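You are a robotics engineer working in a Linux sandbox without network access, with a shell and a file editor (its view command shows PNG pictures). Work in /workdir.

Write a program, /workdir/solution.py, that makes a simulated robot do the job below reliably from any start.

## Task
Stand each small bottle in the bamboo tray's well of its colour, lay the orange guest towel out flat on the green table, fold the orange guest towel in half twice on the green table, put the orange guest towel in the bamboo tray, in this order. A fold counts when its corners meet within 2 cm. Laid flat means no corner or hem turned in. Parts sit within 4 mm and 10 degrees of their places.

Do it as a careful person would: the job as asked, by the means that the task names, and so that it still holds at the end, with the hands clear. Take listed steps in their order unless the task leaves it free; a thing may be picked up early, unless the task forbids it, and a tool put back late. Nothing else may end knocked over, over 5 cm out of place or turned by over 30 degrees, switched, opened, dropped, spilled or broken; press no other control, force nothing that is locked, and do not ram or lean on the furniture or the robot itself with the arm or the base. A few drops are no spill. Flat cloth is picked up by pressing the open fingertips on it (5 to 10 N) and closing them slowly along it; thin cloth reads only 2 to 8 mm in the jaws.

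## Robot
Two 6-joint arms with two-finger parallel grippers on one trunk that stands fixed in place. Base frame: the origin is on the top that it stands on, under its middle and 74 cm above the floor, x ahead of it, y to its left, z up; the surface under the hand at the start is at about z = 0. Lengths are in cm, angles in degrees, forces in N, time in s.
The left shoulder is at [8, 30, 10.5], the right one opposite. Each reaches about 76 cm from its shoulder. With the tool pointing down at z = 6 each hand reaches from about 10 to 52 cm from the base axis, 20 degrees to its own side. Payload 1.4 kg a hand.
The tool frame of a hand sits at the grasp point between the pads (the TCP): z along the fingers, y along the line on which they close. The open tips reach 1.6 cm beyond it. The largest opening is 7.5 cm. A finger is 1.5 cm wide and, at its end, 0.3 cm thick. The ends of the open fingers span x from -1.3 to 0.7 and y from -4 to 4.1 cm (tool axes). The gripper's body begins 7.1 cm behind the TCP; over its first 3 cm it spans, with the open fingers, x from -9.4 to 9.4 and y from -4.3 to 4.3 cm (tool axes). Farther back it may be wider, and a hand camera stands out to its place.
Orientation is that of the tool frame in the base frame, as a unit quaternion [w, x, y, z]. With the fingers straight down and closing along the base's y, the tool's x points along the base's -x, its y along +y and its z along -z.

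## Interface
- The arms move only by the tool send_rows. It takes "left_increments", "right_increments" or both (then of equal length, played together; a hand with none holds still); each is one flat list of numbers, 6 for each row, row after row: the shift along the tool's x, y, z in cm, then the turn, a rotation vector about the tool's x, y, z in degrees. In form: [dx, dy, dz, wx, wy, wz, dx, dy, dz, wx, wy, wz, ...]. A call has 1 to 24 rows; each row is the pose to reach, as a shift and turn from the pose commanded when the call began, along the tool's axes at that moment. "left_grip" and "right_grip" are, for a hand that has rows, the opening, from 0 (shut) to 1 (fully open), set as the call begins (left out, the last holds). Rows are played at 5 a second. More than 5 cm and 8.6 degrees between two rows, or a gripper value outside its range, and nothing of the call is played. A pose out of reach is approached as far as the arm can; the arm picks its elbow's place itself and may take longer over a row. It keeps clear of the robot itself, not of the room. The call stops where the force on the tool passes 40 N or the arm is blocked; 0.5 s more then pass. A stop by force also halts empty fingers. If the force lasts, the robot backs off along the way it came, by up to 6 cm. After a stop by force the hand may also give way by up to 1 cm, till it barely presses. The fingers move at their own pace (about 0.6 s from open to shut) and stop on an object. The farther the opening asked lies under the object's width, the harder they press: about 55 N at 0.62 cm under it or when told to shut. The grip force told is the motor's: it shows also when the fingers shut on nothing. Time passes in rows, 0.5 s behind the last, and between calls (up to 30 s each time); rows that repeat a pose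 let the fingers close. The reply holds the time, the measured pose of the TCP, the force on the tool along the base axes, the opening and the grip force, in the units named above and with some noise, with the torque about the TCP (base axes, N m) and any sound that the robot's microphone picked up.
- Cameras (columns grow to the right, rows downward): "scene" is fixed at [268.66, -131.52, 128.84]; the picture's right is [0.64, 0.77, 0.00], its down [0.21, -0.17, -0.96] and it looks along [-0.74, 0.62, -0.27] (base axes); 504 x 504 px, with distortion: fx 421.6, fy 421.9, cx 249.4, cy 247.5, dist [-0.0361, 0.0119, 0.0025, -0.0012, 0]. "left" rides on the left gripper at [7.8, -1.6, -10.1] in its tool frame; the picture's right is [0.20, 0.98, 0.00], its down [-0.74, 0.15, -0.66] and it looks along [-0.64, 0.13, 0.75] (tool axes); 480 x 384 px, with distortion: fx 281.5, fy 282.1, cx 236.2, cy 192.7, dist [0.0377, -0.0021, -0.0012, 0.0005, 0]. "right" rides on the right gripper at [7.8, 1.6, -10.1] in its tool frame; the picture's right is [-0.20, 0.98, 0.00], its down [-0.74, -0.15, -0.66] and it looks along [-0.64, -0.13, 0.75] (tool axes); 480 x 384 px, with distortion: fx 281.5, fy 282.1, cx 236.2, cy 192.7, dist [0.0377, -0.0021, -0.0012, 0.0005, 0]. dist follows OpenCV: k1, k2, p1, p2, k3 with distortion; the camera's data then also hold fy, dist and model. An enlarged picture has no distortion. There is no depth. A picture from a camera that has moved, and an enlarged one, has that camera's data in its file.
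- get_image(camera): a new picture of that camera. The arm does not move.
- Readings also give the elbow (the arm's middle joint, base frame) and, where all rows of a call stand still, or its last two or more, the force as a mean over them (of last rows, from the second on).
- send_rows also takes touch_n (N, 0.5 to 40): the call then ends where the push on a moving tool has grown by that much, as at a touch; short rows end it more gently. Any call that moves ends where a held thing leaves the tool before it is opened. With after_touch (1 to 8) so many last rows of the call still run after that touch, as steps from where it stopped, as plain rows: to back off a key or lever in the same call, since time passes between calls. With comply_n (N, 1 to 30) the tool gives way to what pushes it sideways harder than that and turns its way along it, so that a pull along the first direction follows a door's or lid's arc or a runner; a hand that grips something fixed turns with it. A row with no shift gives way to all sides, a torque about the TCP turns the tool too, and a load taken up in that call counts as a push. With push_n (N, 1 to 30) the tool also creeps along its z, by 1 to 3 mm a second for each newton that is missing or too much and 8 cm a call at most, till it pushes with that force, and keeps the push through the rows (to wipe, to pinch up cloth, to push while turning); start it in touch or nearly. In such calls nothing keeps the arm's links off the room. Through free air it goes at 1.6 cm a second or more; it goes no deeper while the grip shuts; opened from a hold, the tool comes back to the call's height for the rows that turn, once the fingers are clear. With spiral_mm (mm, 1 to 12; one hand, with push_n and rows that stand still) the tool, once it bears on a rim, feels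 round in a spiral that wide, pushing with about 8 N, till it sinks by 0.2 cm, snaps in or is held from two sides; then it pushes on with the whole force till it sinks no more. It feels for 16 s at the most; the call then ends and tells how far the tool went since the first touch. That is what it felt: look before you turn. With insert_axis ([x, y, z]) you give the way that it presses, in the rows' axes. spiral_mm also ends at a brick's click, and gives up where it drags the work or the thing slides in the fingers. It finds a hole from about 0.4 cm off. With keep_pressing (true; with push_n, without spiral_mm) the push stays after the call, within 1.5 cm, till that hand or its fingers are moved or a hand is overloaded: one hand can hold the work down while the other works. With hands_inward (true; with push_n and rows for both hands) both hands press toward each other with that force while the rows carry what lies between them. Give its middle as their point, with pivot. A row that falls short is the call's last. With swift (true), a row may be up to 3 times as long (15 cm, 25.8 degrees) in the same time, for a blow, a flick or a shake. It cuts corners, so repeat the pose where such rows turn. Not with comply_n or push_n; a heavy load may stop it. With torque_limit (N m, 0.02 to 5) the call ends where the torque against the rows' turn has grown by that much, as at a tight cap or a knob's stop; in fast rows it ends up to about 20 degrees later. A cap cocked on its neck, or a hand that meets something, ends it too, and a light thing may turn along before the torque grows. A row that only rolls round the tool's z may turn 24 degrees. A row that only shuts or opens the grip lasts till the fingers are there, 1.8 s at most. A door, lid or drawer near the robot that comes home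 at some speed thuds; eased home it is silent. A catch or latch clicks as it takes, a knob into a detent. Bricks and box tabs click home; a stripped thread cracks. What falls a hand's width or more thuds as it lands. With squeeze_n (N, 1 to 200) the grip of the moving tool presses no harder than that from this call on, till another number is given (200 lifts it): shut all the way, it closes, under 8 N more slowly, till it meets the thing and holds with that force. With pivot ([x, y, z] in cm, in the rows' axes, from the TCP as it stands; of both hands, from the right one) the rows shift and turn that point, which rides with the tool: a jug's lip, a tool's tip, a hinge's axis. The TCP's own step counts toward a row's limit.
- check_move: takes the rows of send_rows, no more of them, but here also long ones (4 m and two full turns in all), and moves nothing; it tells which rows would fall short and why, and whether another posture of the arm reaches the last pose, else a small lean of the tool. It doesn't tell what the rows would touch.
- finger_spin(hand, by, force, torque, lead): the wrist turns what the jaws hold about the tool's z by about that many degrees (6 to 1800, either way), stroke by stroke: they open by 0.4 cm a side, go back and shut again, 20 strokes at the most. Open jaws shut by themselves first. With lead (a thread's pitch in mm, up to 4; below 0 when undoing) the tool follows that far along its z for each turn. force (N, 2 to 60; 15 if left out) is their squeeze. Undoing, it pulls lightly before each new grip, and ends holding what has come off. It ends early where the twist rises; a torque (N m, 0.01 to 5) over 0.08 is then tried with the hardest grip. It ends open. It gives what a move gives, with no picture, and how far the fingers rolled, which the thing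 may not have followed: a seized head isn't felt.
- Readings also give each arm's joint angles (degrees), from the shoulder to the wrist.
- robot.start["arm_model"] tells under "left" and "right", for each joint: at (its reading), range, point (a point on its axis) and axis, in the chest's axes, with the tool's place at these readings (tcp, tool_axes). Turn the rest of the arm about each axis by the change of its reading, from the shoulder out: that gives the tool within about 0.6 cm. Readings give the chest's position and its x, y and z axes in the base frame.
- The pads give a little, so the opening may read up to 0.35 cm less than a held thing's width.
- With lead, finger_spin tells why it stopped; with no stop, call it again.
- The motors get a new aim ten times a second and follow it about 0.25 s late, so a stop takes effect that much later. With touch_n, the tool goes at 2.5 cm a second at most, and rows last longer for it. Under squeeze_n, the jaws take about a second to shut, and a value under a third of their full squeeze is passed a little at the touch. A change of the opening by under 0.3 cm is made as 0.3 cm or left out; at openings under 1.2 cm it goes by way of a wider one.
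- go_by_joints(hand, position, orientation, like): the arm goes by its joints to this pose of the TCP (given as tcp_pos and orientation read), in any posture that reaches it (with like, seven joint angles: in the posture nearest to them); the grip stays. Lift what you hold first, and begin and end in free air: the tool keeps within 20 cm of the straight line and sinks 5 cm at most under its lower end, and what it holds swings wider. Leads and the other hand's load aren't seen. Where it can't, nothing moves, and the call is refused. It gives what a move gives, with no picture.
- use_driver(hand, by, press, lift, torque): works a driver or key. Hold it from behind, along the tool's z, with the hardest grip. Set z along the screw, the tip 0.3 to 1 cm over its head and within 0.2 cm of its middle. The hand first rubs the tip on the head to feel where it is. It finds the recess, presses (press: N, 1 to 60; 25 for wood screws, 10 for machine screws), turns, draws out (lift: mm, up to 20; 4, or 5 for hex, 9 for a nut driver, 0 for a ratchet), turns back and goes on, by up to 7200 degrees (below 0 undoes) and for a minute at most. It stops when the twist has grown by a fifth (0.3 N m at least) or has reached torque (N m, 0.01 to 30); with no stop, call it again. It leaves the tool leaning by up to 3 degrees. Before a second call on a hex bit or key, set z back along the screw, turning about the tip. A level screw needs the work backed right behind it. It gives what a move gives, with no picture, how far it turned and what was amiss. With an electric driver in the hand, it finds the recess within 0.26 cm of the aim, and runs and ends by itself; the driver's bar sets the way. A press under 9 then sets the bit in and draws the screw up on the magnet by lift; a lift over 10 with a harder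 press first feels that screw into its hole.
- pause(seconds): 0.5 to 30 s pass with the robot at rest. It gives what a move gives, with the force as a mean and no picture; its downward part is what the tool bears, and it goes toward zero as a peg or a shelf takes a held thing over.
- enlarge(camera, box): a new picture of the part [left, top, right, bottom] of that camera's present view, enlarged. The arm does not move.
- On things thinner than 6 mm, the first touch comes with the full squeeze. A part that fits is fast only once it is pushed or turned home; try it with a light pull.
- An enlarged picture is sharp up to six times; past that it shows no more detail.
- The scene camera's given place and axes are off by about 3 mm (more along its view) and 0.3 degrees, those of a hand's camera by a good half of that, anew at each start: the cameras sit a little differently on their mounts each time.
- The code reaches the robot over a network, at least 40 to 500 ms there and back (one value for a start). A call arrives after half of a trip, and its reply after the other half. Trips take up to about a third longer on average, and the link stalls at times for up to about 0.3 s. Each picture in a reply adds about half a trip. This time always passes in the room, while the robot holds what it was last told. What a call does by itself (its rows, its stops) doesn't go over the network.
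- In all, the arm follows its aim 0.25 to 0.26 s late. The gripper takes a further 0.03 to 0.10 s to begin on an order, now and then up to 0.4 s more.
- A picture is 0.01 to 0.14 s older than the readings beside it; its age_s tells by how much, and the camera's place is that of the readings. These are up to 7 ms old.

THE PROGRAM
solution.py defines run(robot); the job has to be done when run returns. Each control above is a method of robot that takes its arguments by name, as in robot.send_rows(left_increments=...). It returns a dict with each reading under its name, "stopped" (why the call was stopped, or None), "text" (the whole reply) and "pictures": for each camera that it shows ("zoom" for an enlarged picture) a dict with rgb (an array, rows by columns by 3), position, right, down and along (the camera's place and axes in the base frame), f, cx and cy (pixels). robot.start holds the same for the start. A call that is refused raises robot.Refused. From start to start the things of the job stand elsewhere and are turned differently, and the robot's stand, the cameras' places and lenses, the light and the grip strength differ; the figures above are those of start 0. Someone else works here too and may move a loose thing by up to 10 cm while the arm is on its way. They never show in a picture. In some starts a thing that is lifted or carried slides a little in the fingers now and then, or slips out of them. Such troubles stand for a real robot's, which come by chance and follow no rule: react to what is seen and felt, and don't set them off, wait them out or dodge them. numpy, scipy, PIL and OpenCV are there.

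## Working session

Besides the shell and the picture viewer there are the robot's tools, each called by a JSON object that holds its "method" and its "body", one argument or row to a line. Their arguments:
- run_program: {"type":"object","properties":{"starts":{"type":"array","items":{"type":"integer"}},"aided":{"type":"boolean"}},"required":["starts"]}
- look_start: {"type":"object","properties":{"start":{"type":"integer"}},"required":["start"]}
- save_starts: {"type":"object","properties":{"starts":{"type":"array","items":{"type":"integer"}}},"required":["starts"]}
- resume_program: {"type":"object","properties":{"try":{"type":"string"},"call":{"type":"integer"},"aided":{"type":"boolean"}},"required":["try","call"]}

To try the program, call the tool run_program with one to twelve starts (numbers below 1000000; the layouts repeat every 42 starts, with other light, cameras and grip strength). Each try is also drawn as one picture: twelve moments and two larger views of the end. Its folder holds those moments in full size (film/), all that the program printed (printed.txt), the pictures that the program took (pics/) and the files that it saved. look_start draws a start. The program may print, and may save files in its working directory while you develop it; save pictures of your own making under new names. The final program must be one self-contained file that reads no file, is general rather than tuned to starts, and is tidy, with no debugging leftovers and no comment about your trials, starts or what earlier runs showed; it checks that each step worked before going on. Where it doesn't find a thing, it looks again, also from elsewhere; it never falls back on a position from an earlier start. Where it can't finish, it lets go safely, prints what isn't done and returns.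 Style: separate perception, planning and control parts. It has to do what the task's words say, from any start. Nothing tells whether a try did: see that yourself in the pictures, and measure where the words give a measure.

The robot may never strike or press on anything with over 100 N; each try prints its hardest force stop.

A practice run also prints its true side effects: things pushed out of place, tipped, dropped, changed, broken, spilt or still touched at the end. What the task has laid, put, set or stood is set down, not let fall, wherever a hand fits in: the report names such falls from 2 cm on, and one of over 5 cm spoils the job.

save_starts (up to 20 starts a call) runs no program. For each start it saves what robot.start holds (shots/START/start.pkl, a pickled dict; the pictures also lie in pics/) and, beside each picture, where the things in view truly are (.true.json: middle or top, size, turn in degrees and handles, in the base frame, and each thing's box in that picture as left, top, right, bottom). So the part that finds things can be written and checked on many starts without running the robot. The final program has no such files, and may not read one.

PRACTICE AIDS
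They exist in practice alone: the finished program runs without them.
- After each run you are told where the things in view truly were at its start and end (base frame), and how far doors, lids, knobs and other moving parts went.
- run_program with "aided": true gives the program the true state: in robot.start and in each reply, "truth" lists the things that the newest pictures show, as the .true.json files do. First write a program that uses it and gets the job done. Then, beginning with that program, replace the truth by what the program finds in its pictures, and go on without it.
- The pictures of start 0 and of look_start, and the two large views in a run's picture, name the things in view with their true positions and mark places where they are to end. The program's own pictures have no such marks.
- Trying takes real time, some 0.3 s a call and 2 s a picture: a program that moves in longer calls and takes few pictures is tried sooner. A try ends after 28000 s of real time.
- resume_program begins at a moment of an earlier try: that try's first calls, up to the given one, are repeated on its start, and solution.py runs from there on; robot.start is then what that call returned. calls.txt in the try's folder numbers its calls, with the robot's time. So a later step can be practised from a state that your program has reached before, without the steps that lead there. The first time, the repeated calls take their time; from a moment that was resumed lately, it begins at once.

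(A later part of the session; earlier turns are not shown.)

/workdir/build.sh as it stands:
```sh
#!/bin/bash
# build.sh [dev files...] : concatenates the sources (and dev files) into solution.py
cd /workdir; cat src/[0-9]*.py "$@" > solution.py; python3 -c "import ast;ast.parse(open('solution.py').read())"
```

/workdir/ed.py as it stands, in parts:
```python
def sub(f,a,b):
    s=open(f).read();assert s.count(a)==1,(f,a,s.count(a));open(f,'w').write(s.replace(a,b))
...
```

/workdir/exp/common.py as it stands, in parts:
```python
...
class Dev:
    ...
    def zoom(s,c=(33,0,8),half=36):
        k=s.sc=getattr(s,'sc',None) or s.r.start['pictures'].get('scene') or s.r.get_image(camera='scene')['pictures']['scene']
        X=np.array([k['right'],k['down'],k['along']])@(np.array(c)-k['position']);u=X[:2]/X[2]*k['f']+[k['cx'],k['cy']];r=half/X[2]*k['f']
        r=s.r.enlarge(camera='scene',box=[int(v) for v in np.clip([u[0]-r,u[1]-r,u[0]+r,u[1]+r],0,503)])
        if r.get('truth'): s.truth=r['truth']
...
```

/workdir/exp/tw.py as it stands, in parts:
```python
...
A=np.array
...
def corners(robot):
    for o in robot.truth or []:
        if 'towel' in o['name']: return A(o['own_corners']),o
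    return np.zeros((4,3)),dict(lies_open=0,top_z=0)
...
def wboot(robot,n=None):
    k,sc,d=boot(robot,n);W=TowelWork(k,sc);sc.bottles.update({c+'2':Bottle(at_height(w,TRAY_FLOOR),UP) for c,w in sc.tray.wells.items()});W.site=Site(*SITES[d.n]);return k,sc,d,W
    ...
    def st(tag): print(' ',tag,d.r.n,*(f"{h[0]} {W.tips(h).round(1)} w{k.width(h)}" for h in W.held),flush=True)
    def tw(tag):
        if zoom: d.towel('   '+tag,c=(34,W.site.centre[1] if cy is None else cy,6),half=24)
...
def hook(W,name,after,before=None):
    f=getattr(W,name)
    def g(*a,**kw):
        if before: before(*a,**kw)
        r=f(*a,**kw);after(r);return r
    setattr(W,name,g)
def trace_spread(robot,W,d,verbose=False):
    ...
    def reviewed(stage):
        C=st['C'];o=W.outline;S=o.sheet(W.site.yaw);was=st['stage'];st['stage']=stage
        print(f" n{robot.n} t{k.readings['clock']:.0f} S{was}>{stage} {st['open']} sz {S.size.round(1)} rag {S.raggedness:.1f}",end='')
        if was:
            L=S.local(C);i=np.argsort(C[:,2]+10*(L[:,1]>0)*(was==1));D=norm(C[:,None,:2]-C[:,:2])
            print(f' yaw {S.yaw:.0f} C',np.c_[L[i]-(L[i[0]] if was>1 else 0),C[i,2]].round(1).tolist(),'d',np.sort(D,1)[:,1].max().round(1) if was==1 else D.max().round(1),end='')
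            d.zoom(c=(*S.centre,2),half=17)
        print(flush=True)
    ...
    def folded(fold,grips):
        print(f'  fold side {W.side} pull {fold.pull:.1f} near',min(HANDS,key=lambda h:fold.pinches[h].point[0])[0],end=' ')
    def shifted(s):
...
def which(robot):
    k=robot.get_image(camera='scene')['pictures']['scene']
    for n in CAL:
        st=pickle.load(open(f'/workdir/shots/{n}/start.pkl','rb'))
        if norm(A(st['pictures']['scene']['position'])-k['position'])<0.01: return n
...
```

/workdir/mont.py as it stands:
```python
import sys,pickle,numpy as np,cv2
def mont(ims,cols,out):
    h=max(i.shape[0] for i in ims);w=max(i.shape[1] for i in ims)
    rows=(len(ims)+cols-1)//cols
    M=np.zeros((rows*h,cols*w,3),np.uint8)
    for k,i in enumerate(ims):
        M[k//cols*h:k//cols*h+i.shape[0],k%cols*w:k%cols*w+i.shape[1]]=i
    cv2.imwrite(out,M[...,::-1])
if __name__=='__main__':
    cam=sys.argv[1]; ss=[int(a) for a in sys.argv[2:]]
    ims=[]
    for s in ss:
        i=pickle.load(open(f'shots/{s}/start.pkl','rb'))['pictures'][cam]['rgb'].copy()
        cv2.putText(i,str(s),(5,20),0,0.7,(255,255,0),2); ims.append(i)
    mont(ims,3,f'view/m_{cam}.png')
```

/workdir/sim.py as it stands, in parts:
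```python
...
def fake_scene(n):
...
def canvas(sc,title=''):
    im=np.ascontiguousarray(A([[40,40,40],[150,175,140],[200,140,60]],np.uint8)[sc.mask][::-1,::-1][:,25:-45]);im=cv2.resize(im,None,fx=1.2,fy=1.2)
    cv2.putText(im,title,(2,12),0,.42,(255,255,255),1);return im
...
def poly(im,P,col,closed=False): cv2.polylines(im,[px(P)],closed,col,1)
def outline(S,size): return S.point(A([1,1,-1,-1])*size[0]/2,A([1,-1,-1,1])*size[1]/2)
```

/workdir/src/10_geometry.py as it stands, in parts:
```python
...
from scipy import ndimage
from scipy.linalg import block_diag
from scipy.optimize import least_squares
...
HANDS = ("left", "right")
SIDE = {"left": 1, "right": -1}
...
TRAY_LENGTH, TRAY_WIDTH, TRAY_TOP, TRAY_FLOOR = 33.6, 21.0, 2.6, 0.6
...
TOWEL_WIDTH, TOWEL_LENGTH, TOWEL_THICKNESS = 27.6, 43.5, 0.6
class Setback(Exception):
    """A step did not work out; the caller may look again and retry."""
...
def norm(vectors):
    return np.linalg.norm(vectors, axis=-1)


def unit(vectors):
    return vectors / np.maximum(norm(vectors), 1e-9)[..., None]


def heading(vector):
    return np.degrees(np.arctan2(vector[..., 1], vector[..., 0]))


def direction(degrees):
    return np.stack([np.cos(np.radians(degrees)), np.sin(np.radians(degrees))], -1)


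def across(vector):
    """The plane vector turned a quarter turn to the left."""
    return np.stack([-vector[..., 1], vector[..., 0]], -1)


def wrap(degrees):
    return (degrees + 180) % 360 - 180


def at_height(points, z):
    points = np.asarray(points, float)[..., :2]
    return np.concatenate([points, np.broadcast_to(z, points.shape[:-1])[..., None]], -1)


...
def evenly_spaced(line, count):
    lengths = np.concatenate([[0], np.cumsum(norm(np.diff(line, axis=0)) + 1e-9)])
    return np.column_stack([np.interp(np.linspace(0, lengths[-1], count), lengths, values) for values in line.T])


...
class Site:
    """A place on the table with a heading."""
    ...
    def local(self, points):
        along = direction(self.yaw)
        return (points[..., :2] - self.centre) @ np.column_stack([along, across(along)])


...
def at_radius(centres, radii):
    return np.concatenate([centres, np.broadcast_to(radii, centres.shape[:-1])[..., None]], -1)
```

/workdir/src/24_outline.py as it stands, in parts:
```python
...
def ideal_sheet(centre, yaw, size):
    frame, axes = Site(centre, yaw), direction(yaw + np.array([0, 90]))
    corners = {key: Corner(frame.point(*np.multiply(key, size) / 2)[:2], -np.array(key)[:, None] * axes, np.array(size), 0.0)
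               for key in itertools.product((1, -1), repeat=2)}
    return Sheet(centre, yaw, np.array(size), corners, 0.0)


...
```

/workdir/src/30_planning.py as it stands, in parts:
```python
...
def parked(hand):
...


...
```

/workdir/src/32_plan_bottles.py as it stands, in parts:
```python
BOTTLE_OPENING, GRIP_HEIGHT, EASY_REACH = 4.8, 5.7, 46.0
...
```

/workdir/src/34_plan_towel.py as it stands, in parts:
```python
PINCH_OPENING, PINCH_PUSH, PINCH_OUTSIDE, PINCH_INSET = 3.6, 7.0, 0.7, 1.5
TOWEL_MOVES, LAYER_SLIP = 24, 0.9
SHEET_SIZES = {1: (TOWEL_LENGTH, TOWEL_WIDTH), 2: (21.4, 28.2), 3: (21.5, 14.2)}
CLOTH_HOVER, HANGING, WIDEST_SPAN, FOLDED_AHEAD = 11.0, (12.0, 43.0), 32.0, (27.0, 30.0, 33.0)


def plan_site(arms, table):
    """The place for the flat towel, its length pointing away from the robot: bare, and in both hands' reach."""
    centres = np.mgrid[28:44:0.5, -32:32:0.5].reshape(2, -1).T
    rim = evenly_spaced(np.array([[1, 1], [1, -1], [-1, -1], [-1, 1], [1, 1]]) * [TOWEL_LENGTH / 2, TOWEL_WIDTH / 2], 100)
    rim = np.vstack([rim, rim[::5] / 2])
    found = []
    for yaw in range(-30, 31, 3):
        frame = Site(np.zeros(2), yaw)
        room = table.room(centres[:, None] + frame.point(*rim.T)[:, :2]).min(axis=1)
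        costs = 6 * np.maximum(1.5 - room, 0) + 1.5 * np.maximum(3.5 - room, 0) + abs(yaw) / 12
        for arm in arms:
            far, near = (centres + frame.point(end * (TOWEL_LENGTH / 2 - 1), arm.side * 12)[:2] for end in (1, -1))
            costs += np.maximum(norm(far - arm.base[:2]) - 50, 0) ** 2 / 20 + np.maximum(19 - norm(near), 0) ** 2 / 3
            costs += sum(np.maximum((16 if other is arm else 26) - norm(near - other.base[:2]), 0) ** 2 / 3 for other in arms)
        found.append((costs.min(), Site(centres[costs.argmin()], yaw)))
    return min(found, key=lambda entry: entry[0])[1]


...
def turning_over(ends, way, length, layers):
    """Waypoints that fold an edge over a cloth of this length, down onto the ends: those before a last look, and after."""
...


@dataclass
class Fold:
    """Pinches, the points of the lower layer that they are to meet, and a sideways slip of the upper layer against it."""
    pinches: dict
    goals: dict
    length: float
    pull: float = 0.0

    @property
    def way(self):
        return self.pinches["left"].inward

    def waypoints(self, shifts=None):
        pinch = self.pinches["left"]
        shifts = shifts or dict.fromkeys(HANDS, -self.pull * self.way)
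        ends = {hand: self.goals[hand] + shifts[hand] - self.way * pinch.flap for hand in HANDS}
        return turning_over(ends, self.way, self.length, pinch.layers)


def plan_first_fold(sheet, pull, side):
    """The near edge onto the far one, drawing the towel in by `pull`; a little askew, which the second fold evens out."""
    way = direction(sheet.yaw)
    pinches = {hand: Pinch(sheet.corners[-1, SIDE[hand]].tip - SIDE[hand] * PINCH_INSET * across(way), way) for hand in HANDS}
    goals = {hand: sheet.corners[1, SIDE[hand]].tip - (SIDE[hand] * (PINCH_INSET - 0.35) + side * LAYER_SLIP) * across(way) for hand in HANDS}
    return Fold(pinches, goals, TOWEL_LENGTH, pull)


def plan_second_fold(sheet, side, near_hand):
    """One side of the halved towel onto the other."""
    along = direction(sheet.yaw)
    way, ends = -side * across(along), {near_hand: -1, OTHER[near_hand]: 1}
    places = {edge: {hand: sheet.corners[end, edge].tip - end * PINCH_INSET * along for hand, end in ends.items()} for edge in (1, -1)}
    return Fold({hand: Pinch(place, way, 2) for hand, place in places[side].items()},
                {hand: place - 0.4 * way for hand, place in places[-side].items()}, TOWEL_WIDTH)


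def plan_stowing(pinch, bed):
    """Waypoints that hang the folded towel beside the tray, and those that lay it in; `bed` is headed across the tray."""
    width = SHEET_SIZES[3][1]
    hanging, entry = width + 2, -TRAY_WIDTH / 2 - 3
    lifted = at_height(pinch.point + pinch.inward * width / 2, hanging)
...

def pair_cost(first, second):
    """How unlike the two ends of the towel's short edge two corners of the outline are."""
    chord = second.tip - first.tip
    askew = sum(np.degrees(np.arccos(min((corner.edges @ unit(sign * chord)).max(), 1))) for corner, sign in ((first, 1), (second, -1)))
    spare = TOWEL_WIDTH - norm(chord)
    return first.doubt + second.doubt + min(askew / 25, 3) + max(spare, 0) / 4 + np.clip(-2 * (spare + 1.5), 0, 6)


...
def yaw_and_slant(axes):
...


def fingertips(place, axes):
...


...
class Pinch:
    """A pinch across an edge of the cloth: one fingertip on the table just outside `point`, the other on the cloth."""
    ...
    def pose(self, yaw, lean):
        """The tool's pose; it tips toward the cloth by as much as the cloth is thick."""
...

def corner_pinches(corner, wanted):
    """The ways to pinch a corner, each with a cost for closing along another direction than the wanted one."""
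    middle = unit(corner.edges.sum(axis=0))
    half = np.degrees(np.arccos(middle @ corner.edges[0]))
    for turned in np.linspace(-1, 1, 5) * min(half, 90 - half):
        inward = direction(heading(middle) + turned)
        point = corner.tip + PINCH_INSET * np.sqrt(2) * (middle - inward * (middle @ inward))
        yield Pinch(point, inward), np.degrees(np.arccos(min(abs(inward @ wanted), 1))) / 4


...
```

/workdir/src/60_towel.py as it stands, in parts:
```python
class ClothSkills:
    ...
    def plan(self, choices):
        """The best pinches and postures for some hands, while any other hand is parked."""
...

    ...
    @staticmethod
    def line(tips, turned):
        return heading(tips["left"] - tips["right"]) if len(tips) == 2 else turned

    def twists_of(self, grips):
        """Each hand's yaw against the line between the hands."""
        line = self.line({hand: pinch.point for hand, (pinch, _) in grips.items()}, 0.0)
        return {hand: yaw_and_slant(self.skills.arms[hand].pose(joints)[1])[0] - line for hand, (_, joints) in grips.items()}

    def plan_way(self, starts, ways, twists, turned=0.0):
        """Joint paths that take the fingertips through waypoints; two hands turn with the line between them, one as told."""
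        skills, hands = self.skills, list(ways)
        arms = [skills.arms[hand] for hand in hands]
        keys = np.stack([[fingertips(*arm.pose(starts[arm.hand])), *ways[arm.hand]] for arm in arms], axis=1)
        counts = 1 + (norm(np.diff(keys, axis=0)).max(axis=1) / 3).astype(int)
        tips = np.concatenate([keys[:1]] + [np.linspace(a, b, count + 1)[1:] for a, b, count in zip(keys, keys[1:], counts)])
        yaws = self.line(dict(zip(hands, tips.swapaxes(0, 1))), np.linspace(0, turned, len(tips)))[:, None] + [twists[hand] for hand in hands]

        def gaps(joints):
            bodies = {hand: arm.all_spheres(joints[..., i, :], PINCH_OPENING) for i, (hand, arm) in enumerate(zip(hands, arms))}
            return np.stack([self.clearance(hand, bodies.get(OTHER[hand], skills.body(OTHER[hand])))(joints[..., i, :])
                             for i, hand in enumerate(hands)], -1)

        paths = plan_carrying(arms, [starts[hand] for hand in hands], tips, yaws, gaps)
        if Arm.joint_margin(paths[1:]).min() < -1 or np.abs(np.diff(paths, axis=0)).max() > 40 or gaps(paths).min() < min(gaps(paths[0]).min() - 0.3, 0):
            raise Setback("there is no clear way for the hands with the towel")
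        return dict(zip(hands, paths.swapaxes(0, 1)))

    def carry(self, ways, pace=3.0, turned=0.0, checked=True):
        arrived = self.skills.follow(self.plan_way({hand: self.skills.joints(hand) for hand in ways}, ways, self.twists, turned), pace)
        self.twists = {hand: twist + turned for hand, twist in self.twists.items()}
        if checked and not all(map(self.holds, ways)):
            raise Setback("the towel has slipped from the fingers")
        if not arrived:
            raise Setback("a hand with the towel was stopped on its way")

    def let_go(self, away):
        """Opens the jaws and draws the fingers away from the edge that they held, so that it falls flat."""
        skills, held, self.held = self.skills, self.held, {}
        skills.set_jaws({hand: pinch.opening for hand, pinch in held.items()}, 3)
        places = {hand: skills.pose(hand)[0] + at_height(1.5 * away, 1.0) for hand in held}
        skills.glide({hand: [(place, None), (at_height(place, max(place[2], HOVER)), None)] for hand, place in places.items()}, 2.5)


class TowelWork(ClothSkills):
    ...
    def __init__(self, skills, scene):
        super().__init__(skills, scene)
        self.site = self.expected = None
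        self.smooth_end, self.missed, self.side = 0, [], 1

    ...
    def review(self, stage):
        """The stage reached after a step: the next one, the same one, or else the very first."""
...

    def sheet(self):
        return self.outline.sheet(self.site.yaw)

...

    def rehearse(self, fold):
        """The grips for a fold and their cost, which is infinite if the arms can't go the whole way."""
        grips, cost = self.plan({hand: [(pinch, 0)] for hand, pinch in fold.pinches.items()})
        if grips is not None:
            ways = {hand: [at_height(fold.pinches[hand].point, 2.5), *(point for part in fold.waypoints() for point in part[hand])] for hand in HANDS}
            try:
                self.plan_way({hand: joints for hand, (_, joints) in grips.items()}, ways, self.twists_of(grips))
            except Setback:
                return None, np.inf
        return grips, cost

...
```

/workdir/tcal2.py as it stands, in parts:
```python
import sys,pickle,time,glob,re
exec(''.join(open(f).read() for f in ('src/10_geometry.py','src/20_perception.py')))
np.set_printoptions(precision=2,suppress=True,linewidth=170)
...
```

```bash
cd /workdir && cat ed.py && python3 - <<'E'
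from ed import *
import re
P='src/34_plan_towel.py';T='src/60_towel.py'
s=open(P).read()
a=s.index('@dataclass\nclass Fold:');b=s.index('def pair_cost')
s=s[:a]+'''@dataclass
class Fold:
    """Pinches, the points of the lower layer that they are to meet, the way there, and how far the cloth is drawn against it."""
    pinches: dict
    goals: dict
    way: np.ndarray
    length: float
    pull: float = 0.0

    def turn(self, hand):
        """How far a hand turns to end as the mirror image of its pinch."""
        return 2 * wrap(heading(self.way) - heading(self.pinches[hand].inward))

    def outward(self, hand):
        return direction(heading(self.pinches[hand].inward) + self.turn(hand))

    def waypoints(self, shifts=None):
        shifts = shifts or dict.fromkeys(HANDS, -self.pull * self.way)
        ends = {hand: self.goals[hand] + shifts[hand] - self.outward(hand) * pinch.flap for hand, pinch in self.pinches.items()}
        over, down = turning_over(ends, self.way, self.length, self.pinches["left"].layers)
        return {hand: with_turns(points, self.turn(hand) * np.arange(1, len(points) + 1) / len(points)) for hand, points in over.items()}, down


def plan_first_fold(arms, sheet, spare):
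    """The near edge onto the far one, which is drawn in to easy reach; a little askew, which the second fold evens out."""
    way, pinches, goals = direction(sheet.yaw), {}, {}
    for hand in HANDS:
        near, far = (sheet.corners[end, SIDE[hand]].tip for end in (-1, 1))
        pinches[hand] = corner_pinch(near, direction(sheet.yaw - 45 * SIDE[hand]), direction(sheet.yaw - CORNER_TWIST * SIDE[hand]))
        offset = pinches[hand].point - near
        goals[hand] = far + offset - 2 * way * (offset @ way) + (0.35 * SIDE[hand] - LAYER_SLIP) * across(way)
    pulls = np.arange(2.0, 18.0)
    beyond = np.max([norm(goals[hand] - np.outer(pulls, way) - arms[hand].base[:2]) for hand in HANDS], axis=0) - EASY_REACH
    return Fold(pinches, goals, way, TOWEL_LENGTH, pulls[np.maximum(beyond, 0).argmin()] + spare)


def plan_second_fold(sheet):
    """The left side of the halved towel onto the right one, so that the closed side will face the tray."""
    along = direction(sheet.yaw)
    places = {edge: {hand: sheet.corners[SIDE[hand], edge].tip - SIDE[hand] * PINCH_INSET * along for hand in HANDS} for edge in (1, -1)}
    return Fold({hand: Pinch(place, -across(along), 2) for hand, place in places[1].items()},
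                {hand: place + 0.4 * across(along) for hand, place in places[-1].items()}, -across(along), TOWEL_WIDTH)


def awkwardness(place, table):
    """How badly the halved towel lies for the second fold: the hands hinder each other unless it is turned to the left."""
    ahead, left = place.centre
    wanted = np.interp(left, [-20, 0, 16], [15, 27, 48])
    room = table.room(place.point(*rim_of(SHEET_SIZES[2]).T)).min()
    return max(wanted - place.yaw, place.yaw - wanted - 10, 0) / 5 + max(abs(ahead - 34) - 3, 0) / 2 + max(2.5 - room, 0)


def plan_turnings(sheet, table):
    """Straight pulls on the left end of the fold that swing the halved towel round, the best first: (cost, pinch, waypoints, place)."""
    pinch = Pinch(sheet.corners[-1, 1].tip - 3 * across(direction(sheet.yaw)), direction(sheet.yaw), 2)
    hitch, options = pinch.point + 2.5 * pinch.inward, []
    arm = norm(hitch - sheet.centre)
    for bearing in range(140, 250, 10):
        step, lead = direction(sheet.yaw + bearing), heading(hitch - sheet.centre)
        way, turned = [], 0.0
        for distance in range(1, 22):
            turned += np.degrees(step @ across(direction(lead + turned)) / trailing_length(sheet.size, arm))
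            way.append([*hitch + distance * step, 3.0, turned])
            place = Site(way[-1][:2] - arm * direction(lead + turned), sheet.yaw + turned)
            options.append((awkwardness(place, table) + distance / 20 + abs(bearing - 180) / 100, pinch, way[::-3][::-1], place))
    return sorted(options, key=lambda option: option[0])


def trailing_length(size, arm):
    """A flat thing towed at this distance from its middle runs as if on an axle that far behind the hitch."""
    return arm + size @ size / 12 / arm


def plan_stowing(sheet, tray):
    """A pinch at the middle of the closed side, and waypoints that tow the folded towel square over the tray's rim."""
    pinch = Pinch((sheet.corners[1, 1].tip + sheet.corners[-1, 1].tip) / 2, -across(direction(sheet.yaw)), 4)
    bed, length = Site(tray.bed, heading(across(tray.along))), trailing_length(sheet.size, 6.0) - 2
    first = pinch.point + pinch.inward * (length + 3)
    last = bed.point(np.clip(bed.local(first)[0] + 25, -length - 14, -length - 4), 0)[:2]
    handle = norm(last - first) / 3
    curve = BPoly(np.array([first, first - handle * pinch.inward, last - handle * direction(bed.yaw), last])[:, None], [0, 1])
    shares = np.linspace(0, 1, 10)
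    leads = unit(curve(shares, 1))
    hitches = np.vstack([at_height(curve(shares) + length * leads, np.minimum(4.5 + 3 * shares, 6)), bed.point(3, 0, 6),
                         bed.point(sheet.size[1] / 2 + 0.7 - pinch.flap, 0, TRAY_FLOOR + 2)])
    return pinch, with_turns(hitches, wrap(np.append(heading(leads), [bed.yaw] * 2) - heading(-pinch.inward)))


def with_turns(points, turns=0.0):
    """Waypoints with a fourth number: how far the hand is to have turned there."""
    points = np.array(points, float)
    return points if points.shape[1] == 4 else at_radius(points, turns)


'''+s[b:]
open(P,'w').write(s)
sub(P,'''        inward = direction(heading(middle) + turned)
        point = corner.tip + PINCH_INSET * np.sqrt(2) * (middle - inward * (middle @ inward))
        yield Pinch(point, inward), np''','''        inward = direction(heading(middle) + turned)
        yield corner_pinch(corner.tip, middle, inward), np''')
sub(P,'def corner_pinches(','''def corner_pinch(tip, middle, inward):
    """The pinch that closes along `inward` at a corner whose middle runs off along `middle`."""
    return Pinch(tip + PINCH_INSET * np.sqrt(2) * (middle - inward * (middle @ inward)), inward)


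def corner_pinches(''')
sub(P,'TOWEL_MOVES, LAYER_SLIP = 24, 0.9','TOWEL_MOVES, LAYER_SLIP, CORNER_TWIST, EASY_REACH = 24, 1.3, 30.0, 49.0')
sub(P,', WIDEST_SPAN, FOLDED_AHEAD = 11.0, (12.0, 43.0), 32.0, (27.0, 30.0, 33.0)',', WIDEST_SPAN = 11.0, (12.0, 43.0), 32.0')
sub(P,'''def plan_site(arms, table):''','''def rim_of(size):
    return evenly_spaced(np.array([[1, 1], [1, -1], [-1, -1], [-1, 1], [1, 1]]) * size / 2, 100)


def plan_site(arms, table):''')
sub(P,'''    rim = evenly_spaced(np.array([[1, 1], [1, -1], [-1, -1], [-1, 1], [1, 1]]) * [TOWEL_LENGTH / 2, TOWEL_WIDTH / 2], 100)
    rim = np.vstack([rim, rim[::5] / 2])
''','''    rim = rim_of(SHEET_SIZES[1])
    rim = np.vstack([rim, rim[::5] * 0.7, rim[::10] * 0.3])
''')
sub('src/10_geometry.py','from scipy.linalg','from scipy.interpolate import BPoly\nfrom scipy.linalg')
# control
sub(T,'''    def line(tips, turned):
        return heading(tips["left"] - tips["right"]) if len(tips) == 2 else turned''','''    def line(tips):
        return heading(tips["left"] - tips["right"]) if len(tips) == 2 else 0.0''')
sub(T,'in grips.items()}, 0.0)','in grips.items()})')
sub(T,'''twists, turned=0.0):
        """Joint paths that take the fingertips through waypoints; two hands turn with the line between them, one as told."""''','''twists):
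        """Joint paths that take the fingertips through waypoints; two hands also turn with the line between them."""''')
sub(T,'''        keys = np.stack([[fingertips(*arm.pose(starts[arm.hand])), *ways[arm.hand]] for arm in arms], axis=1)
        counts = 1 + (norm(np.diff(keys, axis=0)).max(axis=1) / 3).astype(int)
        tips = np.concatenate([keys[:1]] + [np.linspace(a, b, count + 1)[1:] for a, b, count in zip(keys, keys[1:], counts)])
        yaws = self.line(dict(zip(hands, tips.swapaxes(0, 1))), np.linspace(0, turned, len(tips)))[:, None] + [twists[hand] for hand in hands]
''','''        keys = np.stack([[[*fingertips(*arm.pose(starts[arm.hand])), 0], *with_turns(ways[arm.hand])] for arm in arms], axis=1)
        counts = 1 + (norm(np.diff(keys[..., :3], axis=0)).max(axis=1) / 3).astype(int)
        steps = np.concatenate([keys[:1]] + [np.linspace(a, b, count + 1)[1:] for a, b, count in zip(keys, keys[1:], counts)])
        tips = steps[..., :3]
        yaws = np.reshape(self.line(dict(zip(hands, tips.swapaxes(0, 1)))), (-1, 1)) + steps[..., 3] + [twists[hand] for hand in hands]
''')
sub(T,'''pace=3.0, turned=0.0, checked=True):''','''pace=3.0, checked=True):''')
sub(T,'''self.twists, turned), pace)
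        self.twists = {hand: twist + turned for hand, twist in self.twists.items()}''','''self.twists), pace)
        self.twists = {hand: self.twists[hand] + with_turns(way)[-1, 3] for hand, way in ways.items()}''')
sub(T,'''        places = {hand: skills.pose(hand)[0] + at_height(1.5 * away, 1.0) for hand in held}''','''        places = {hand: skills.pose(hand)[0] + at_height(1.5 * away, 1.0) for hand in held}''')
s=open(T).read()
s=s[:s.index('    def rehearse(self, fold):')]+'''    def rehearse(self, pinches, *legs):
        """Grips for some pinches, or None if the arms can't go on from there through the legs' waypoints."""
        grips = self.plan({hand: [(pinch, 0)] for hand, pinch in pinches.items()})[0]
        if grips is None:
            return None
        starts, twists = {hand: joints for hand, (_, joints) in grips.items()}, self.twists_of(grips)
        try:
            for ways in ({hand: [at_height(pinch.point, 2.5)] for hand, pinch in pinches.items()}, *legs):
                starts = {hand: path[-1] for hand, path in self.plan_way(starts, ways, twists).items()}
                twists = {hand: twists[hand] + with_turns(way)[-1, 3] for hand, way in ways.items()}
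        except Setback:
            return None
        return grips

    def fold(self, fold, grips):
        """Turns the pinched edge over; before it lands, each hand looks where its goal has got to."""
        self.take(grips)
        self.carry(fold.waypoints()[0], 2.0)
        shifts = {hand: self.shift_seen(hand, fold.goals[hand], -fold.pull * fold.way, 6.0 if fold.pull else 2.5) for hand in HANDS}
        if not fold.pull:
            shifts = {hand: fold.way * (shift @ fold.way) for hand, shift in shifts.items()}
        self.carry(fold.waypoints(shifts)[1], 1.5)
        self.let_go(fold.way)

    def tow(self, pinch, way):
        """Pulls the towel along with whichever hand can go the whole way; False if neither can."""
        for hand in HANDS:
            grips = self.rehearse({hand: pinch}, {hand: way})
            if grips is not None:
                self.take(grips)
                self.carry({hand: way}, 1.5)
                self.let_go(-direction(heading(pinch.inward) + way[-1][3]))
                return True
        return False

    def halve(self):
        sheet = self.sheet()
        for spare in (0, 3, 6):
            fold = plan_first_fold(self.skills.arms, sheet, spare)
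            grips = self.rehearse(fold.pinches, *fold.waypoints())
            if grips is not None:
                break
        self.expected = ideal_sheet(sheet.point(TOWEL_LENGTH / 4 - fold.pull, 0)[:2], sheet.yaw, SHEET_SIZES[2]), 2
        self.fold(fold, grips)

    def quarter(self):
        """Folds the halved towel again, or first swings it round to where that is easier."""
        sheet, table = self.sheet(), self.scene.table
        fold = plan_second_fold(sheet)
        grips = self.rehearse(fold.pinches, *fold.waypoints())
        for cost, pinch, way, place in plan_turnings(sheet, table)[:24:4]:
            if grips is None or cost < awkwardness(sheet, table) - 2:
                self.expected = ideal_sheet(place.centre, place.yaw, SHEET_SIZES[2]), 2
                if self.tow(pinch, way):
                    return
        self.expected = ideal_sheet(sheet.point(0, -sheet.size[1] / 4)[:2], sheet.yaw, SHEET_SIZES[3]), 4
        self.fold(fold, grips)

    def stow(self):
        sheet, tray = self.sheet(), self.scene.tray
        self.expected = ideal_sheet(tray.bed, heading(tray.along), SHEET_SIZES[3]), 4
        if not self.tow(*plan_stowing(sheet, tray)):
            raise Setback("neither hand can take the towel to the tray")
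'''
open(T,'w').write(s)
sub(T,'return self.outline.sheet(self.site.yaw)','return self.outline.sheet(self.expected[0].yaw)')
sub(T,'self.smooth_end, self.missed, self.side = 0, [], 1','self.smooth_end, self.missed = 0, []')
E
cat > t40.py <<'E'
from sim import *
class FW(TowelWork):
    def shift_seen(s,hand,point,guess=np.zeros(2),reach=2): return guess
    def sheet(s): return s.S
    def take(s,grips,exact=True):
        super().take(grips,exact);s.note+=' ['+' '.join('%s%d/%d'%(h[0],*np.round([y[0],norm(y[1:])])) for h in grips for y in [yaw_and_slant(s.skills.pose(h)[1])])
    def carry(s,ways,*a,**k):
        super().carry(ways,*a,**k)
        for h,p in s.skills.log[-1].items(): poly(s.im,fingertips(*s.skills.arms[h].pose(p)),(0,0,255) if h=='left' else (0,0,0))
    def let_go(s,away):
        s.note+=' >'+'/'.join('%d'%norm(yaw_and_slant(s.skills.pose(h)[1])[1:]) for h in s.held)+']';super().let_go(away)
for n in eval(sys.argv[1]):
    t=time.time();k,sc=fake_scene(n);W=FW(k,sc);S=W.site=plan_site(k.arms.values(),sc.table);W.note=f'{n} {S.centre} {S.yaw}'
    W.S=ideal_sheet(S.centre,S.yaw,SHEET_SIZES[1]);W.im=canvas(sc,W.note);stage=1
    try:
        for i in range(5):
            poly(W.im,outline(W.S,W.S.size),[0,(255,60,0),(255,255,0),(255,255,255)][stage],True)
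            [0,W.halve,W.quarter,W.stow][stage]();W.S=W.expected[0];W.note+=f' {W.S.centre.round()} {W.S.yaw:.0f}'
            for h in HANDS: k.q[h]=parked(h)
            k.w=dict.fromkeys(HANDS,.4)
            if stage==3: break
            stage={2:2,4:3}[W.expected[1]]
    except Setback as e: W.note+=f' FAIL{stage} {e}'
    print(W.note,f'{time.time()-t:.0f}s',flush=True);cv2.imwrite(f'view/L{n:02d}.png',W.im[...,::-1])
E
export OMP_NUM_THREADS=1; timeout 500 python3 t40.py '(1,3,7,11,16,28)' > view/a.txt 2>&1 & timeout 500 python3 t40.py '(20,23,29,32,37,39)' > view/b.txt 2>&1; wait; cat view/a.txt view/b.txt
```

```text
def sub(f,a,b):
    s=open(f).read();assert s.count(a)==1,(f,a,s.count(a));open(f,'w').write(s.replace(a,b))
def between(f,a,b,new):
    s=open(f).read();i=s.index(a);j=s.index(b,i) if b else len(s);open(f,'w').write(s[:i]+new+s[j:])
1 [36.  -2.5] 0 [l-120/9 r120/5 >3/0] [39. -2.] 0 [l-89/12 >0] [34. -3.] 25 [l25/9 r27/22 >24/8] [37. -9.] 25 [l25/16 >1] [40. 29.] 12 7s
3 [35.  0.] 0 [l-120/5 r120/9 >2/0] [40.  0.] 0 [l-90/8 >0] [32.  1.] 30 [l29/12 r30/15 >14/9] [36. -5.] 30 [l30/16 >0] [45. 35.] -5 8s
7 [34.  -5.5] -9 [l-129/9 r111/12 >4/0] [35. -6.] -9 [l-99/9 >0] [31. -8.] 23 [l-157/8 r24/18 >20/17] [ 34. -15.] 23 [l23/16 >1] [41. 22.] -10 6s
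11 [33.5  7. ] 12 [l-108/12 r132/9 >0/2] [33.  7.] 12 [l-78/8 >0] [31.  5.] 33 [l33/12 r34/15 >9/8] [35. -1.] 33 [l33/16 >1] [39. 44.] 18 6s
16 [38.  8.] 0 [l-120/5 r120/5 >0/5] [38.  8.] 0 [l-90/8 >0] [29.  9.] 33 [l34/9 r36/33 >7/6] [32.  3.] 33 FAIL3 neither hand can take the towel to the tray 4s
28 [29.5 -1.5] 0 [l-120/16 r120/5 >1/0] [38. -2.] 0 [l-90/8 >0] [35. -5.] 34 [l-145/12 r36/29 >20/13] [ 39. -11.] 34 [l34/16 >1] [37. 24.] 2 6s
20 [ 32. -10.] -18 FAIL1 the hands can't get at the towel 1s
23 [33.  0.] 0 [l-120/3 r120/12 >2/0] [40.  0.] 0 [l-90/8 >0] [32.  1.] 30 [l29/9 r31/18 >14/9] [36. -5.] 30 [l30/16 >0] [37. 32.] -7 5s
29 [29.5 14.5] 24 FAIL1 the hands can't get at the towel 1s
32 [ 37.5 -17.5] 6 [l-114/3 r-54/12 >9/0] [ 31. -18.] 6 [l6/8 r8/29 >47/5] [ 32. -25.] 6 FAIL3 neither hand can take the towel to the tray 7s
37 [34.  6.] 9 [l-111/12 r129/12 >0/2] [35.  6.] 9 [l-81/8 >1] [30.  7.] 25 [l24/9 r26/15 >9/8] [33.  0.] 25 [l25/16 >0] [35. 56.] 6 8s
39 [31. 13.] 21 FAIL1 the hands can't get at the towel 1s
```

```bash
cd /workdir && cat > lm.py <<'E'
import sys,cv2
from mont import mont
L=eval(sys.argv[1]);mont([cv2.resize(cv2.imread(f'view/L{n:02d}.png'),None,fx=1.3,fy=1.3)[...,::-1] for n in L],4,'view/m.png')
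E
python3 lm.py '(1,3,7,11,16,28,20,23,29,32,37,39)'
```

```text
(no output)
```

View /workdir/view/m.png

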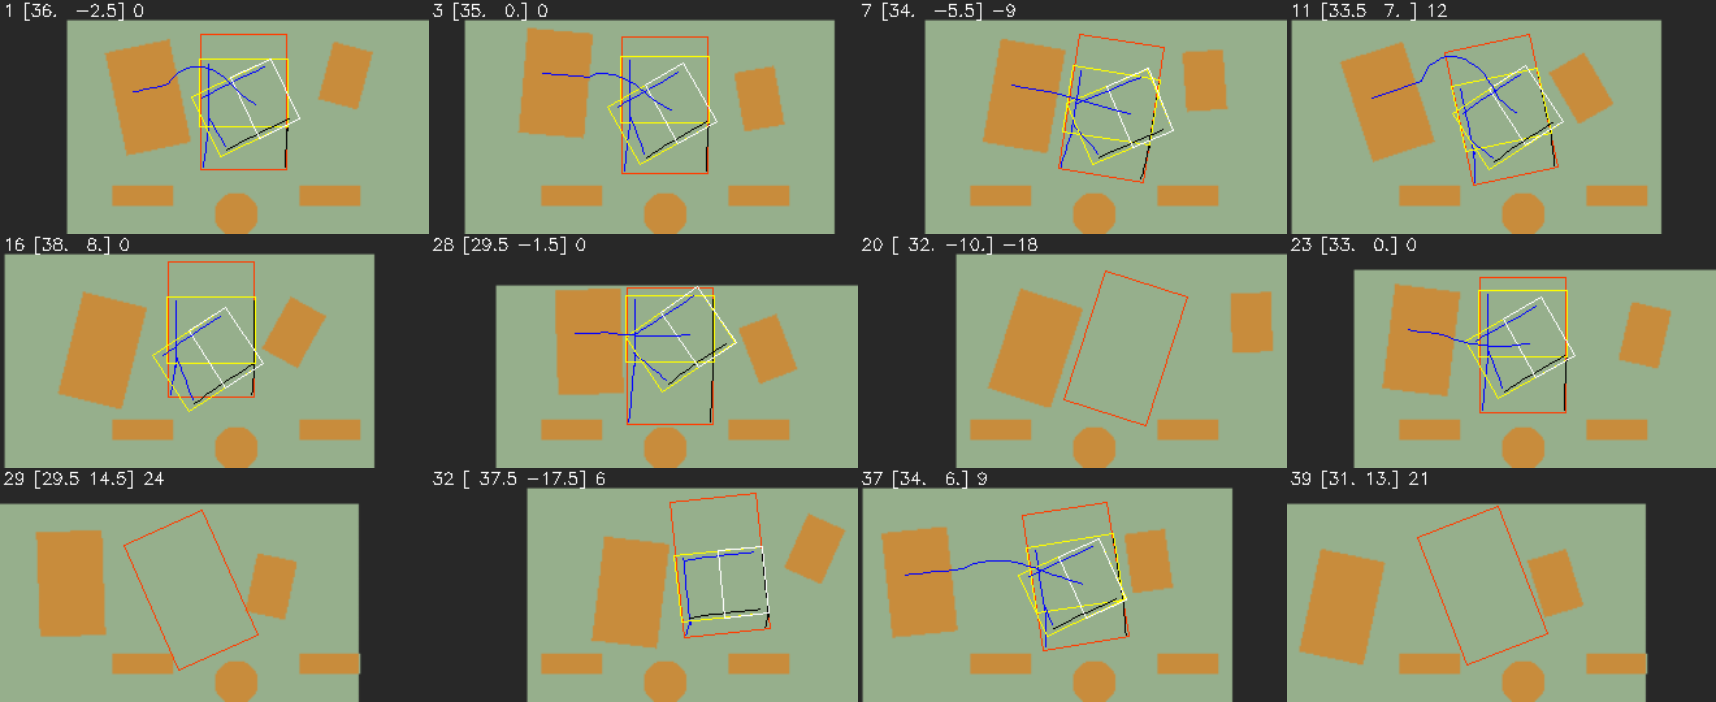

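```bash
cd /workdir && python3 - <<'E'
from ed import *
sub('exp/tw.py',"""        print(f'  fold side {W.side} pull {fold.pull:.1f} near',min(HANDS,key=lambda h:fold.pinches[h].point[0])[0],end=' ')""","""        print(f'  fold pull {fold.pull:.0f}',end=' ')""")
sub('exp/tw.py',"S=o.sheet(W.site.yaw);was","S=W.sheet();was")
sub('exp/tw.py',"""            L=S.local(C);i=np.argsort(C[:,2]+10*(L[:,1]>0)*(was==1));D=norm(C[:,None,:2]-C[:,:2])
            print(f' yaw {S.yaw:.0f} C',np.c_[L[i]-(L[i[0]] if was>1 else 0),C[i,2]].round(1).tolist(),'d',np.sort(D,1)[:,1].max().round(1) if was==1 else D.max().round(1),end='')
""","""            L=S.local(C);two=W.expected[1]==2;i=np.argsort(C[:,2]+10*(L[:,1]>0)*two);D=norm(C[:,None,:2]-C[:,:2]);E=W.expected[0]
            off=L[i[[1,3]]]-L[i[[0,2]]] if two else L[i[1:]]-L[i[0]]
            print(f' at {S.centre.round()} {S.yaw:.0f} err {E.local(S.centre).round()} {S.yaw-E.yaw:.0f} off',*('(%.1f %.1f)'%tuple(p) for p in off),'d',np.sort(D,1)[:,1].max().round(1) if two else D.max().round(1),end='')
""")
E
cat > exp/e25.py <<'E'
def phases(robot,W,d):
    k=W.skills;st={}
    def snap(tag):
        S=st['S'];d.zoom(c=(*W.expected[0].centre,4),half=26);C,_=corners(robot)
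        f=lambda P:' '.join('(%.1f %.1f %.1f)'%(*S.local(p),p[2]) for p in P)
        print(f'   {tag} {robot.n} C',f(C),'|',f([W.tips(h) for h in st['h']]),flush=True)
    def begin(grips,**kw): st['S']=W.sheet();st['h']=list(grips);snap('pre  ');print('   pinch',*(st['S'].local(p.point).round(1) for p,q in grips.values()),*(yaw_and_slant(k.arms[h].pose(q)[1]).round() for h,(p,q) in grips.items()))
    hook(W,'take',lambda r:snap('taken'),begin);hook(W,'carry',lambda r:snap('carry'));hook(W,'let_go',lambda r:snap('open '))
@guarded
def run(robot):
    k,sc,d,W=wboot(robot,which(robot));trace_spread(robot,W,d);phases(robot,W,d)
    W.site=Site(*{1:(A([36,-2.5]),0),8:(A([36,-1.5]),0),3:(A([36.5,0]),0),14:(A([37.5,-4.5]),0),26:(A([33.5,-1.5]),0),17:(A([35,0.]),0)}[d.n])
    W.expected=ideal_sheet(W.site.centre,W.site.yaw,SHEET_SIZES[1]),1
    stage=W.review(0)
    for i in range(5):
        (0,W.halve,W.quarter,W.stow)[stage]();stage=W.review(stage)
        if stage in (0,4): break
    print('DONE')
E
./build.sh exp/common.py exp/tw.py exp/e25.py
```

```text
(no output)
```

{"method": "resume_program", "body": {
  "try": "045_start1",
  "call": 138,
  "aided": true
}}

```text
start 1: the program ran to its end; ended at 455 s after 135 calls; force stops 0; side effects: none; picture: runs/052_start1/film.png
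truly, at the start (base frame, cm): bamboo tray middle [37.5, 28.3, 1.3], turned 102.0 degrees; small hand cream bottle middle [42.3, -31.2, 4.3], turned 75.0 degrees; small bath foam bottle middle [49.6, -39.6, 4.3], turned 75.0 degrees; small shower gel bottle middle [48.3, -32.8, 4.3], turned 75.0 degrees; small sun lotion bottle middle [37.7, -36.3, 4.3], turned 75.0 degrees; small pillow mist bottle middle [43.7, -38.0, 4.3], turned 75.0 degrees; orange guest towel middle [40.5, -7.4, 2.0], its own corners [[37.7, -16.3, 0.3], [45.3, -4.3, 0.3], [49.2, 0.9, 2.8], [32.4, -15.0, 0.3]], 27% lying open; green table top [28.0, -5.0, 0.0], turned 90.0 degrees; bamboo tray top [40.2, 28.8, 0.6], turned 102.0 degrees; small grey tray middle [44.5, -35.0, 0.7], turned 75.0 degrees
truly, at the end (base frame, cm): bamboo tray middle [37.5, 28.3, 1.3], turned 102.0 degrees; small hand cream bottle middle [42.3, -31.2, 4.3], turned 75.0 degrees; small bath foam bottle middle [49.6, -39.6, 4.3], turned 75.0 degrees; small shower gel bottle middle [48.3, -32.8, 4.3], turned 75.0 degrees; small sun lotion bottle middle [37.7, -36.3, 4.3], turned 75.0 degrees; small pillow mist bottle middle [43.7, -38.0, 4.3], turned 75.0 degrees; orange guest towel middle [40.2, 29.2, 1.8], its own corners [[51.3, 24.6, 0.9], [50.8, 23.7, 1.3], [51.3, 23.5, 1.8], [51.7, 25.5, 2.5]], 27% lying open; green table top [28.0, -5.0, 0.0], turned 90.0 degrees; bamboo tray top [40.2, 28.8, 0.6], turned 102.0 degrees; small grey tray middle [44.5, -35.0, 0.7], turned 75.0 degrees
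6 -0.3]   carry 31 C (14.7 -14.1 0.3) (12.7 -14.7 2.9) (12.9 10.8 1.6) (14.3 13.1 1.2) | (13.0 10.9 1.2) (12.8 -14.6 1.3)
   open  34 C (14.7 -13.9 0.3) (14.6 -15.2 1.6) (14.2 12.1 1.6) (14.2 13.2 1.3) | (14.7 12.3 11.3) (14.2 -15.7 11.3)
 n42 t315 S1>2 0.52 sz [21.2 28.2] rag 0.5 at [36. -6.] -5 err [ 1. -1.] 1 off (-0.1 -1.3) (-0.0 -1.1) d 1.3
   pre   44 C (11.1 -13.3 0.3) (11.0 -14.6 1.6) (10.9 12.7 1.6) (10.9 13.8 1.3) | (-12.3 44.7 16.8)
   pinch [-10.6  11. ] [-95.   9.   3.]
[0. 0.]STOPPED 51 stopped in row 3 (left hand): the held thing left the tool; the commanded pose is now the 
w 0.4    taken 55 C (11.0 -13.3 0.3) (10.7 -14.5 1.7) (10.9 12.8 1.6) (10.9 13.9 1.2) | (-7.8 11.7 2.9)
   carry 57 C (11.5 -9.9 0.3) (11.7 -11.0 1.6) (-0.0 13.6 1.5) (-0.6 14.6 1.2) | (-16.3 4.1 3.3)
   open  60 C (11.5 -10.0 0.3) (11.7 -11.0 1.6) (0.0 13.8 1.6) (-0.5 14.7 1.2) | (-17.8 3.2 11.5)
 n68 t354 S2>2 0.52 sz [21.5 28. ] rag 0.7 at [32. -8.] 20 err [-1. -0.] -4 off (-0.3 -1.1) (0.1 -1.1) d 1.1
  fold pull 0    pre   70 C (11.1 -13.5 0.3) (10.9 -14.6 1.6) (10.8 12.8 1.6) (10.7 13.9 1.2) | (12.8 46.1 16.6) (-15.0 -29.9 17.4)
   pinch [ 9.1 14.4] [-9.3 13.6] [ 20.  -5. -11.] [21. 14. -4.]
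[ 0.4 -0.1][0. 0.]STOPPED 79 stopped in row 3 (left hand): the held thing left the tool; the commanded pose is now the 
w 0.44 0.42    taken 86 C (11.4 -13.0 0.3) (11.1 -13.9 1.5) (10.4 11.7 4.3) (10.0 11.8 4.1) | (8.2 11.5 3.0) (-9.5 10.6 3.1)
   carry 89 C (11.4 -13.0 0.3) (11.1 -14.0 1.5) (11.0 -5.2 9.7) (10.6 -5.1 9.4) | (9.1 -5.7 8.2) (-9.1 -4.9 8.3)
[0.4 0. ][ 0.2 -0.5]   carry 95 C (10.9 -14.9 0.3) (10.6 -15.9 1.6) (11.1 -11.3 4.6) (10.8 -11.3 4.2) | (9.5 -12.0 3.0) (-9.0 -10.8 2.8)
   open  99 C (11.0 -15.4 0.3) (10.5 -16.4 0.7) (11.1 -16.9 1.1) (11.9 -15.0 1.9) | (9.9 -14.3 11.9) (-9.6 -12.2 11.4)
 n107 t410 S2>3 0.28 sz [21.9 14.5] rag 1.1 at [ 36. -15.] 14 err [ 1. -1.] -6 off (-0.4 -1.0) (0.3 -1.5) (0.8 0.5) d 2.1
   pre   109 C (10.7 -6.3 0.3) (10.3 -7.3 0.7) (10.9 -7.8 1.1) (11.5 -5.8 1.9) | (5.9 54.8 16.7)
   pinch [0.1 7.2] [ 14.   4. -15.]
[0. 0.]w 0.84    taken 120 C (10.4 -6.3 0.3) (10.0 -7.3 0.7) (10.4 -7.8 1.1) (10.9 -5.7 1.9) | (-0.3 3.6 2.9)
   carry 123 C (24.3 34.4 0.9) (23.7 33.8 1.3) (24.1 33.5 1.8) (25.0 35.3 2.5) | (14.7 45.8 3.0)
   open  126 C (24.5 34.5 0.9) (23.8 33.8 1.3) (24.2 33.5 1.8) (25.1 35.3 2.5) | (14.9 47.5 11.3)
 n134 t455 S3>4 0.27 sz [22.5 14.2] rag 2.7 at [40. 29.] 6 err [-0.  0.] -5 off (-0.6 -0.8) (-0.1 -1.1) (0.5 0.9) d 2.0
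DONE
```

```bash
cd /workdir && ls runs/052_start1/pics | grep zoom.png | tr '\n' ' '; python3 - <<'E'
import glob,cv2,numpy as np
from mont import mont
F=sorted(glob.glob('runs/052_start1/pics/*zoom.png'));ims=[]
for f in F[1:]:
    i=cv2.imread(f)[...,::-1];i=cv2.resize(i,(380,380),interpolation=cv2.INTER_AREA).copy();cv2.putText(i,f[-12:-9],(4,14),0,.5,(255,255,0),1);ims.append(i)
mont(ims[:20],5,'view/m.png')
E
```

```text
183_zoom.png 194_zoom.png 198_zoom.png 202_zoom.png 205_zoom.png 215_zoom.png 216_zoom.png 228_zoom.png 230_zoom.png 234_zoom.png 243_zoom.png 244_zoom.png 262_zoom.png 265_zoom.png 271_zoom.png 275_zoom.png 285_zoom.png 286_zoom.png 298_zoom.png 301_zoom.png 304_zoom.png 314_zoom.png 
```

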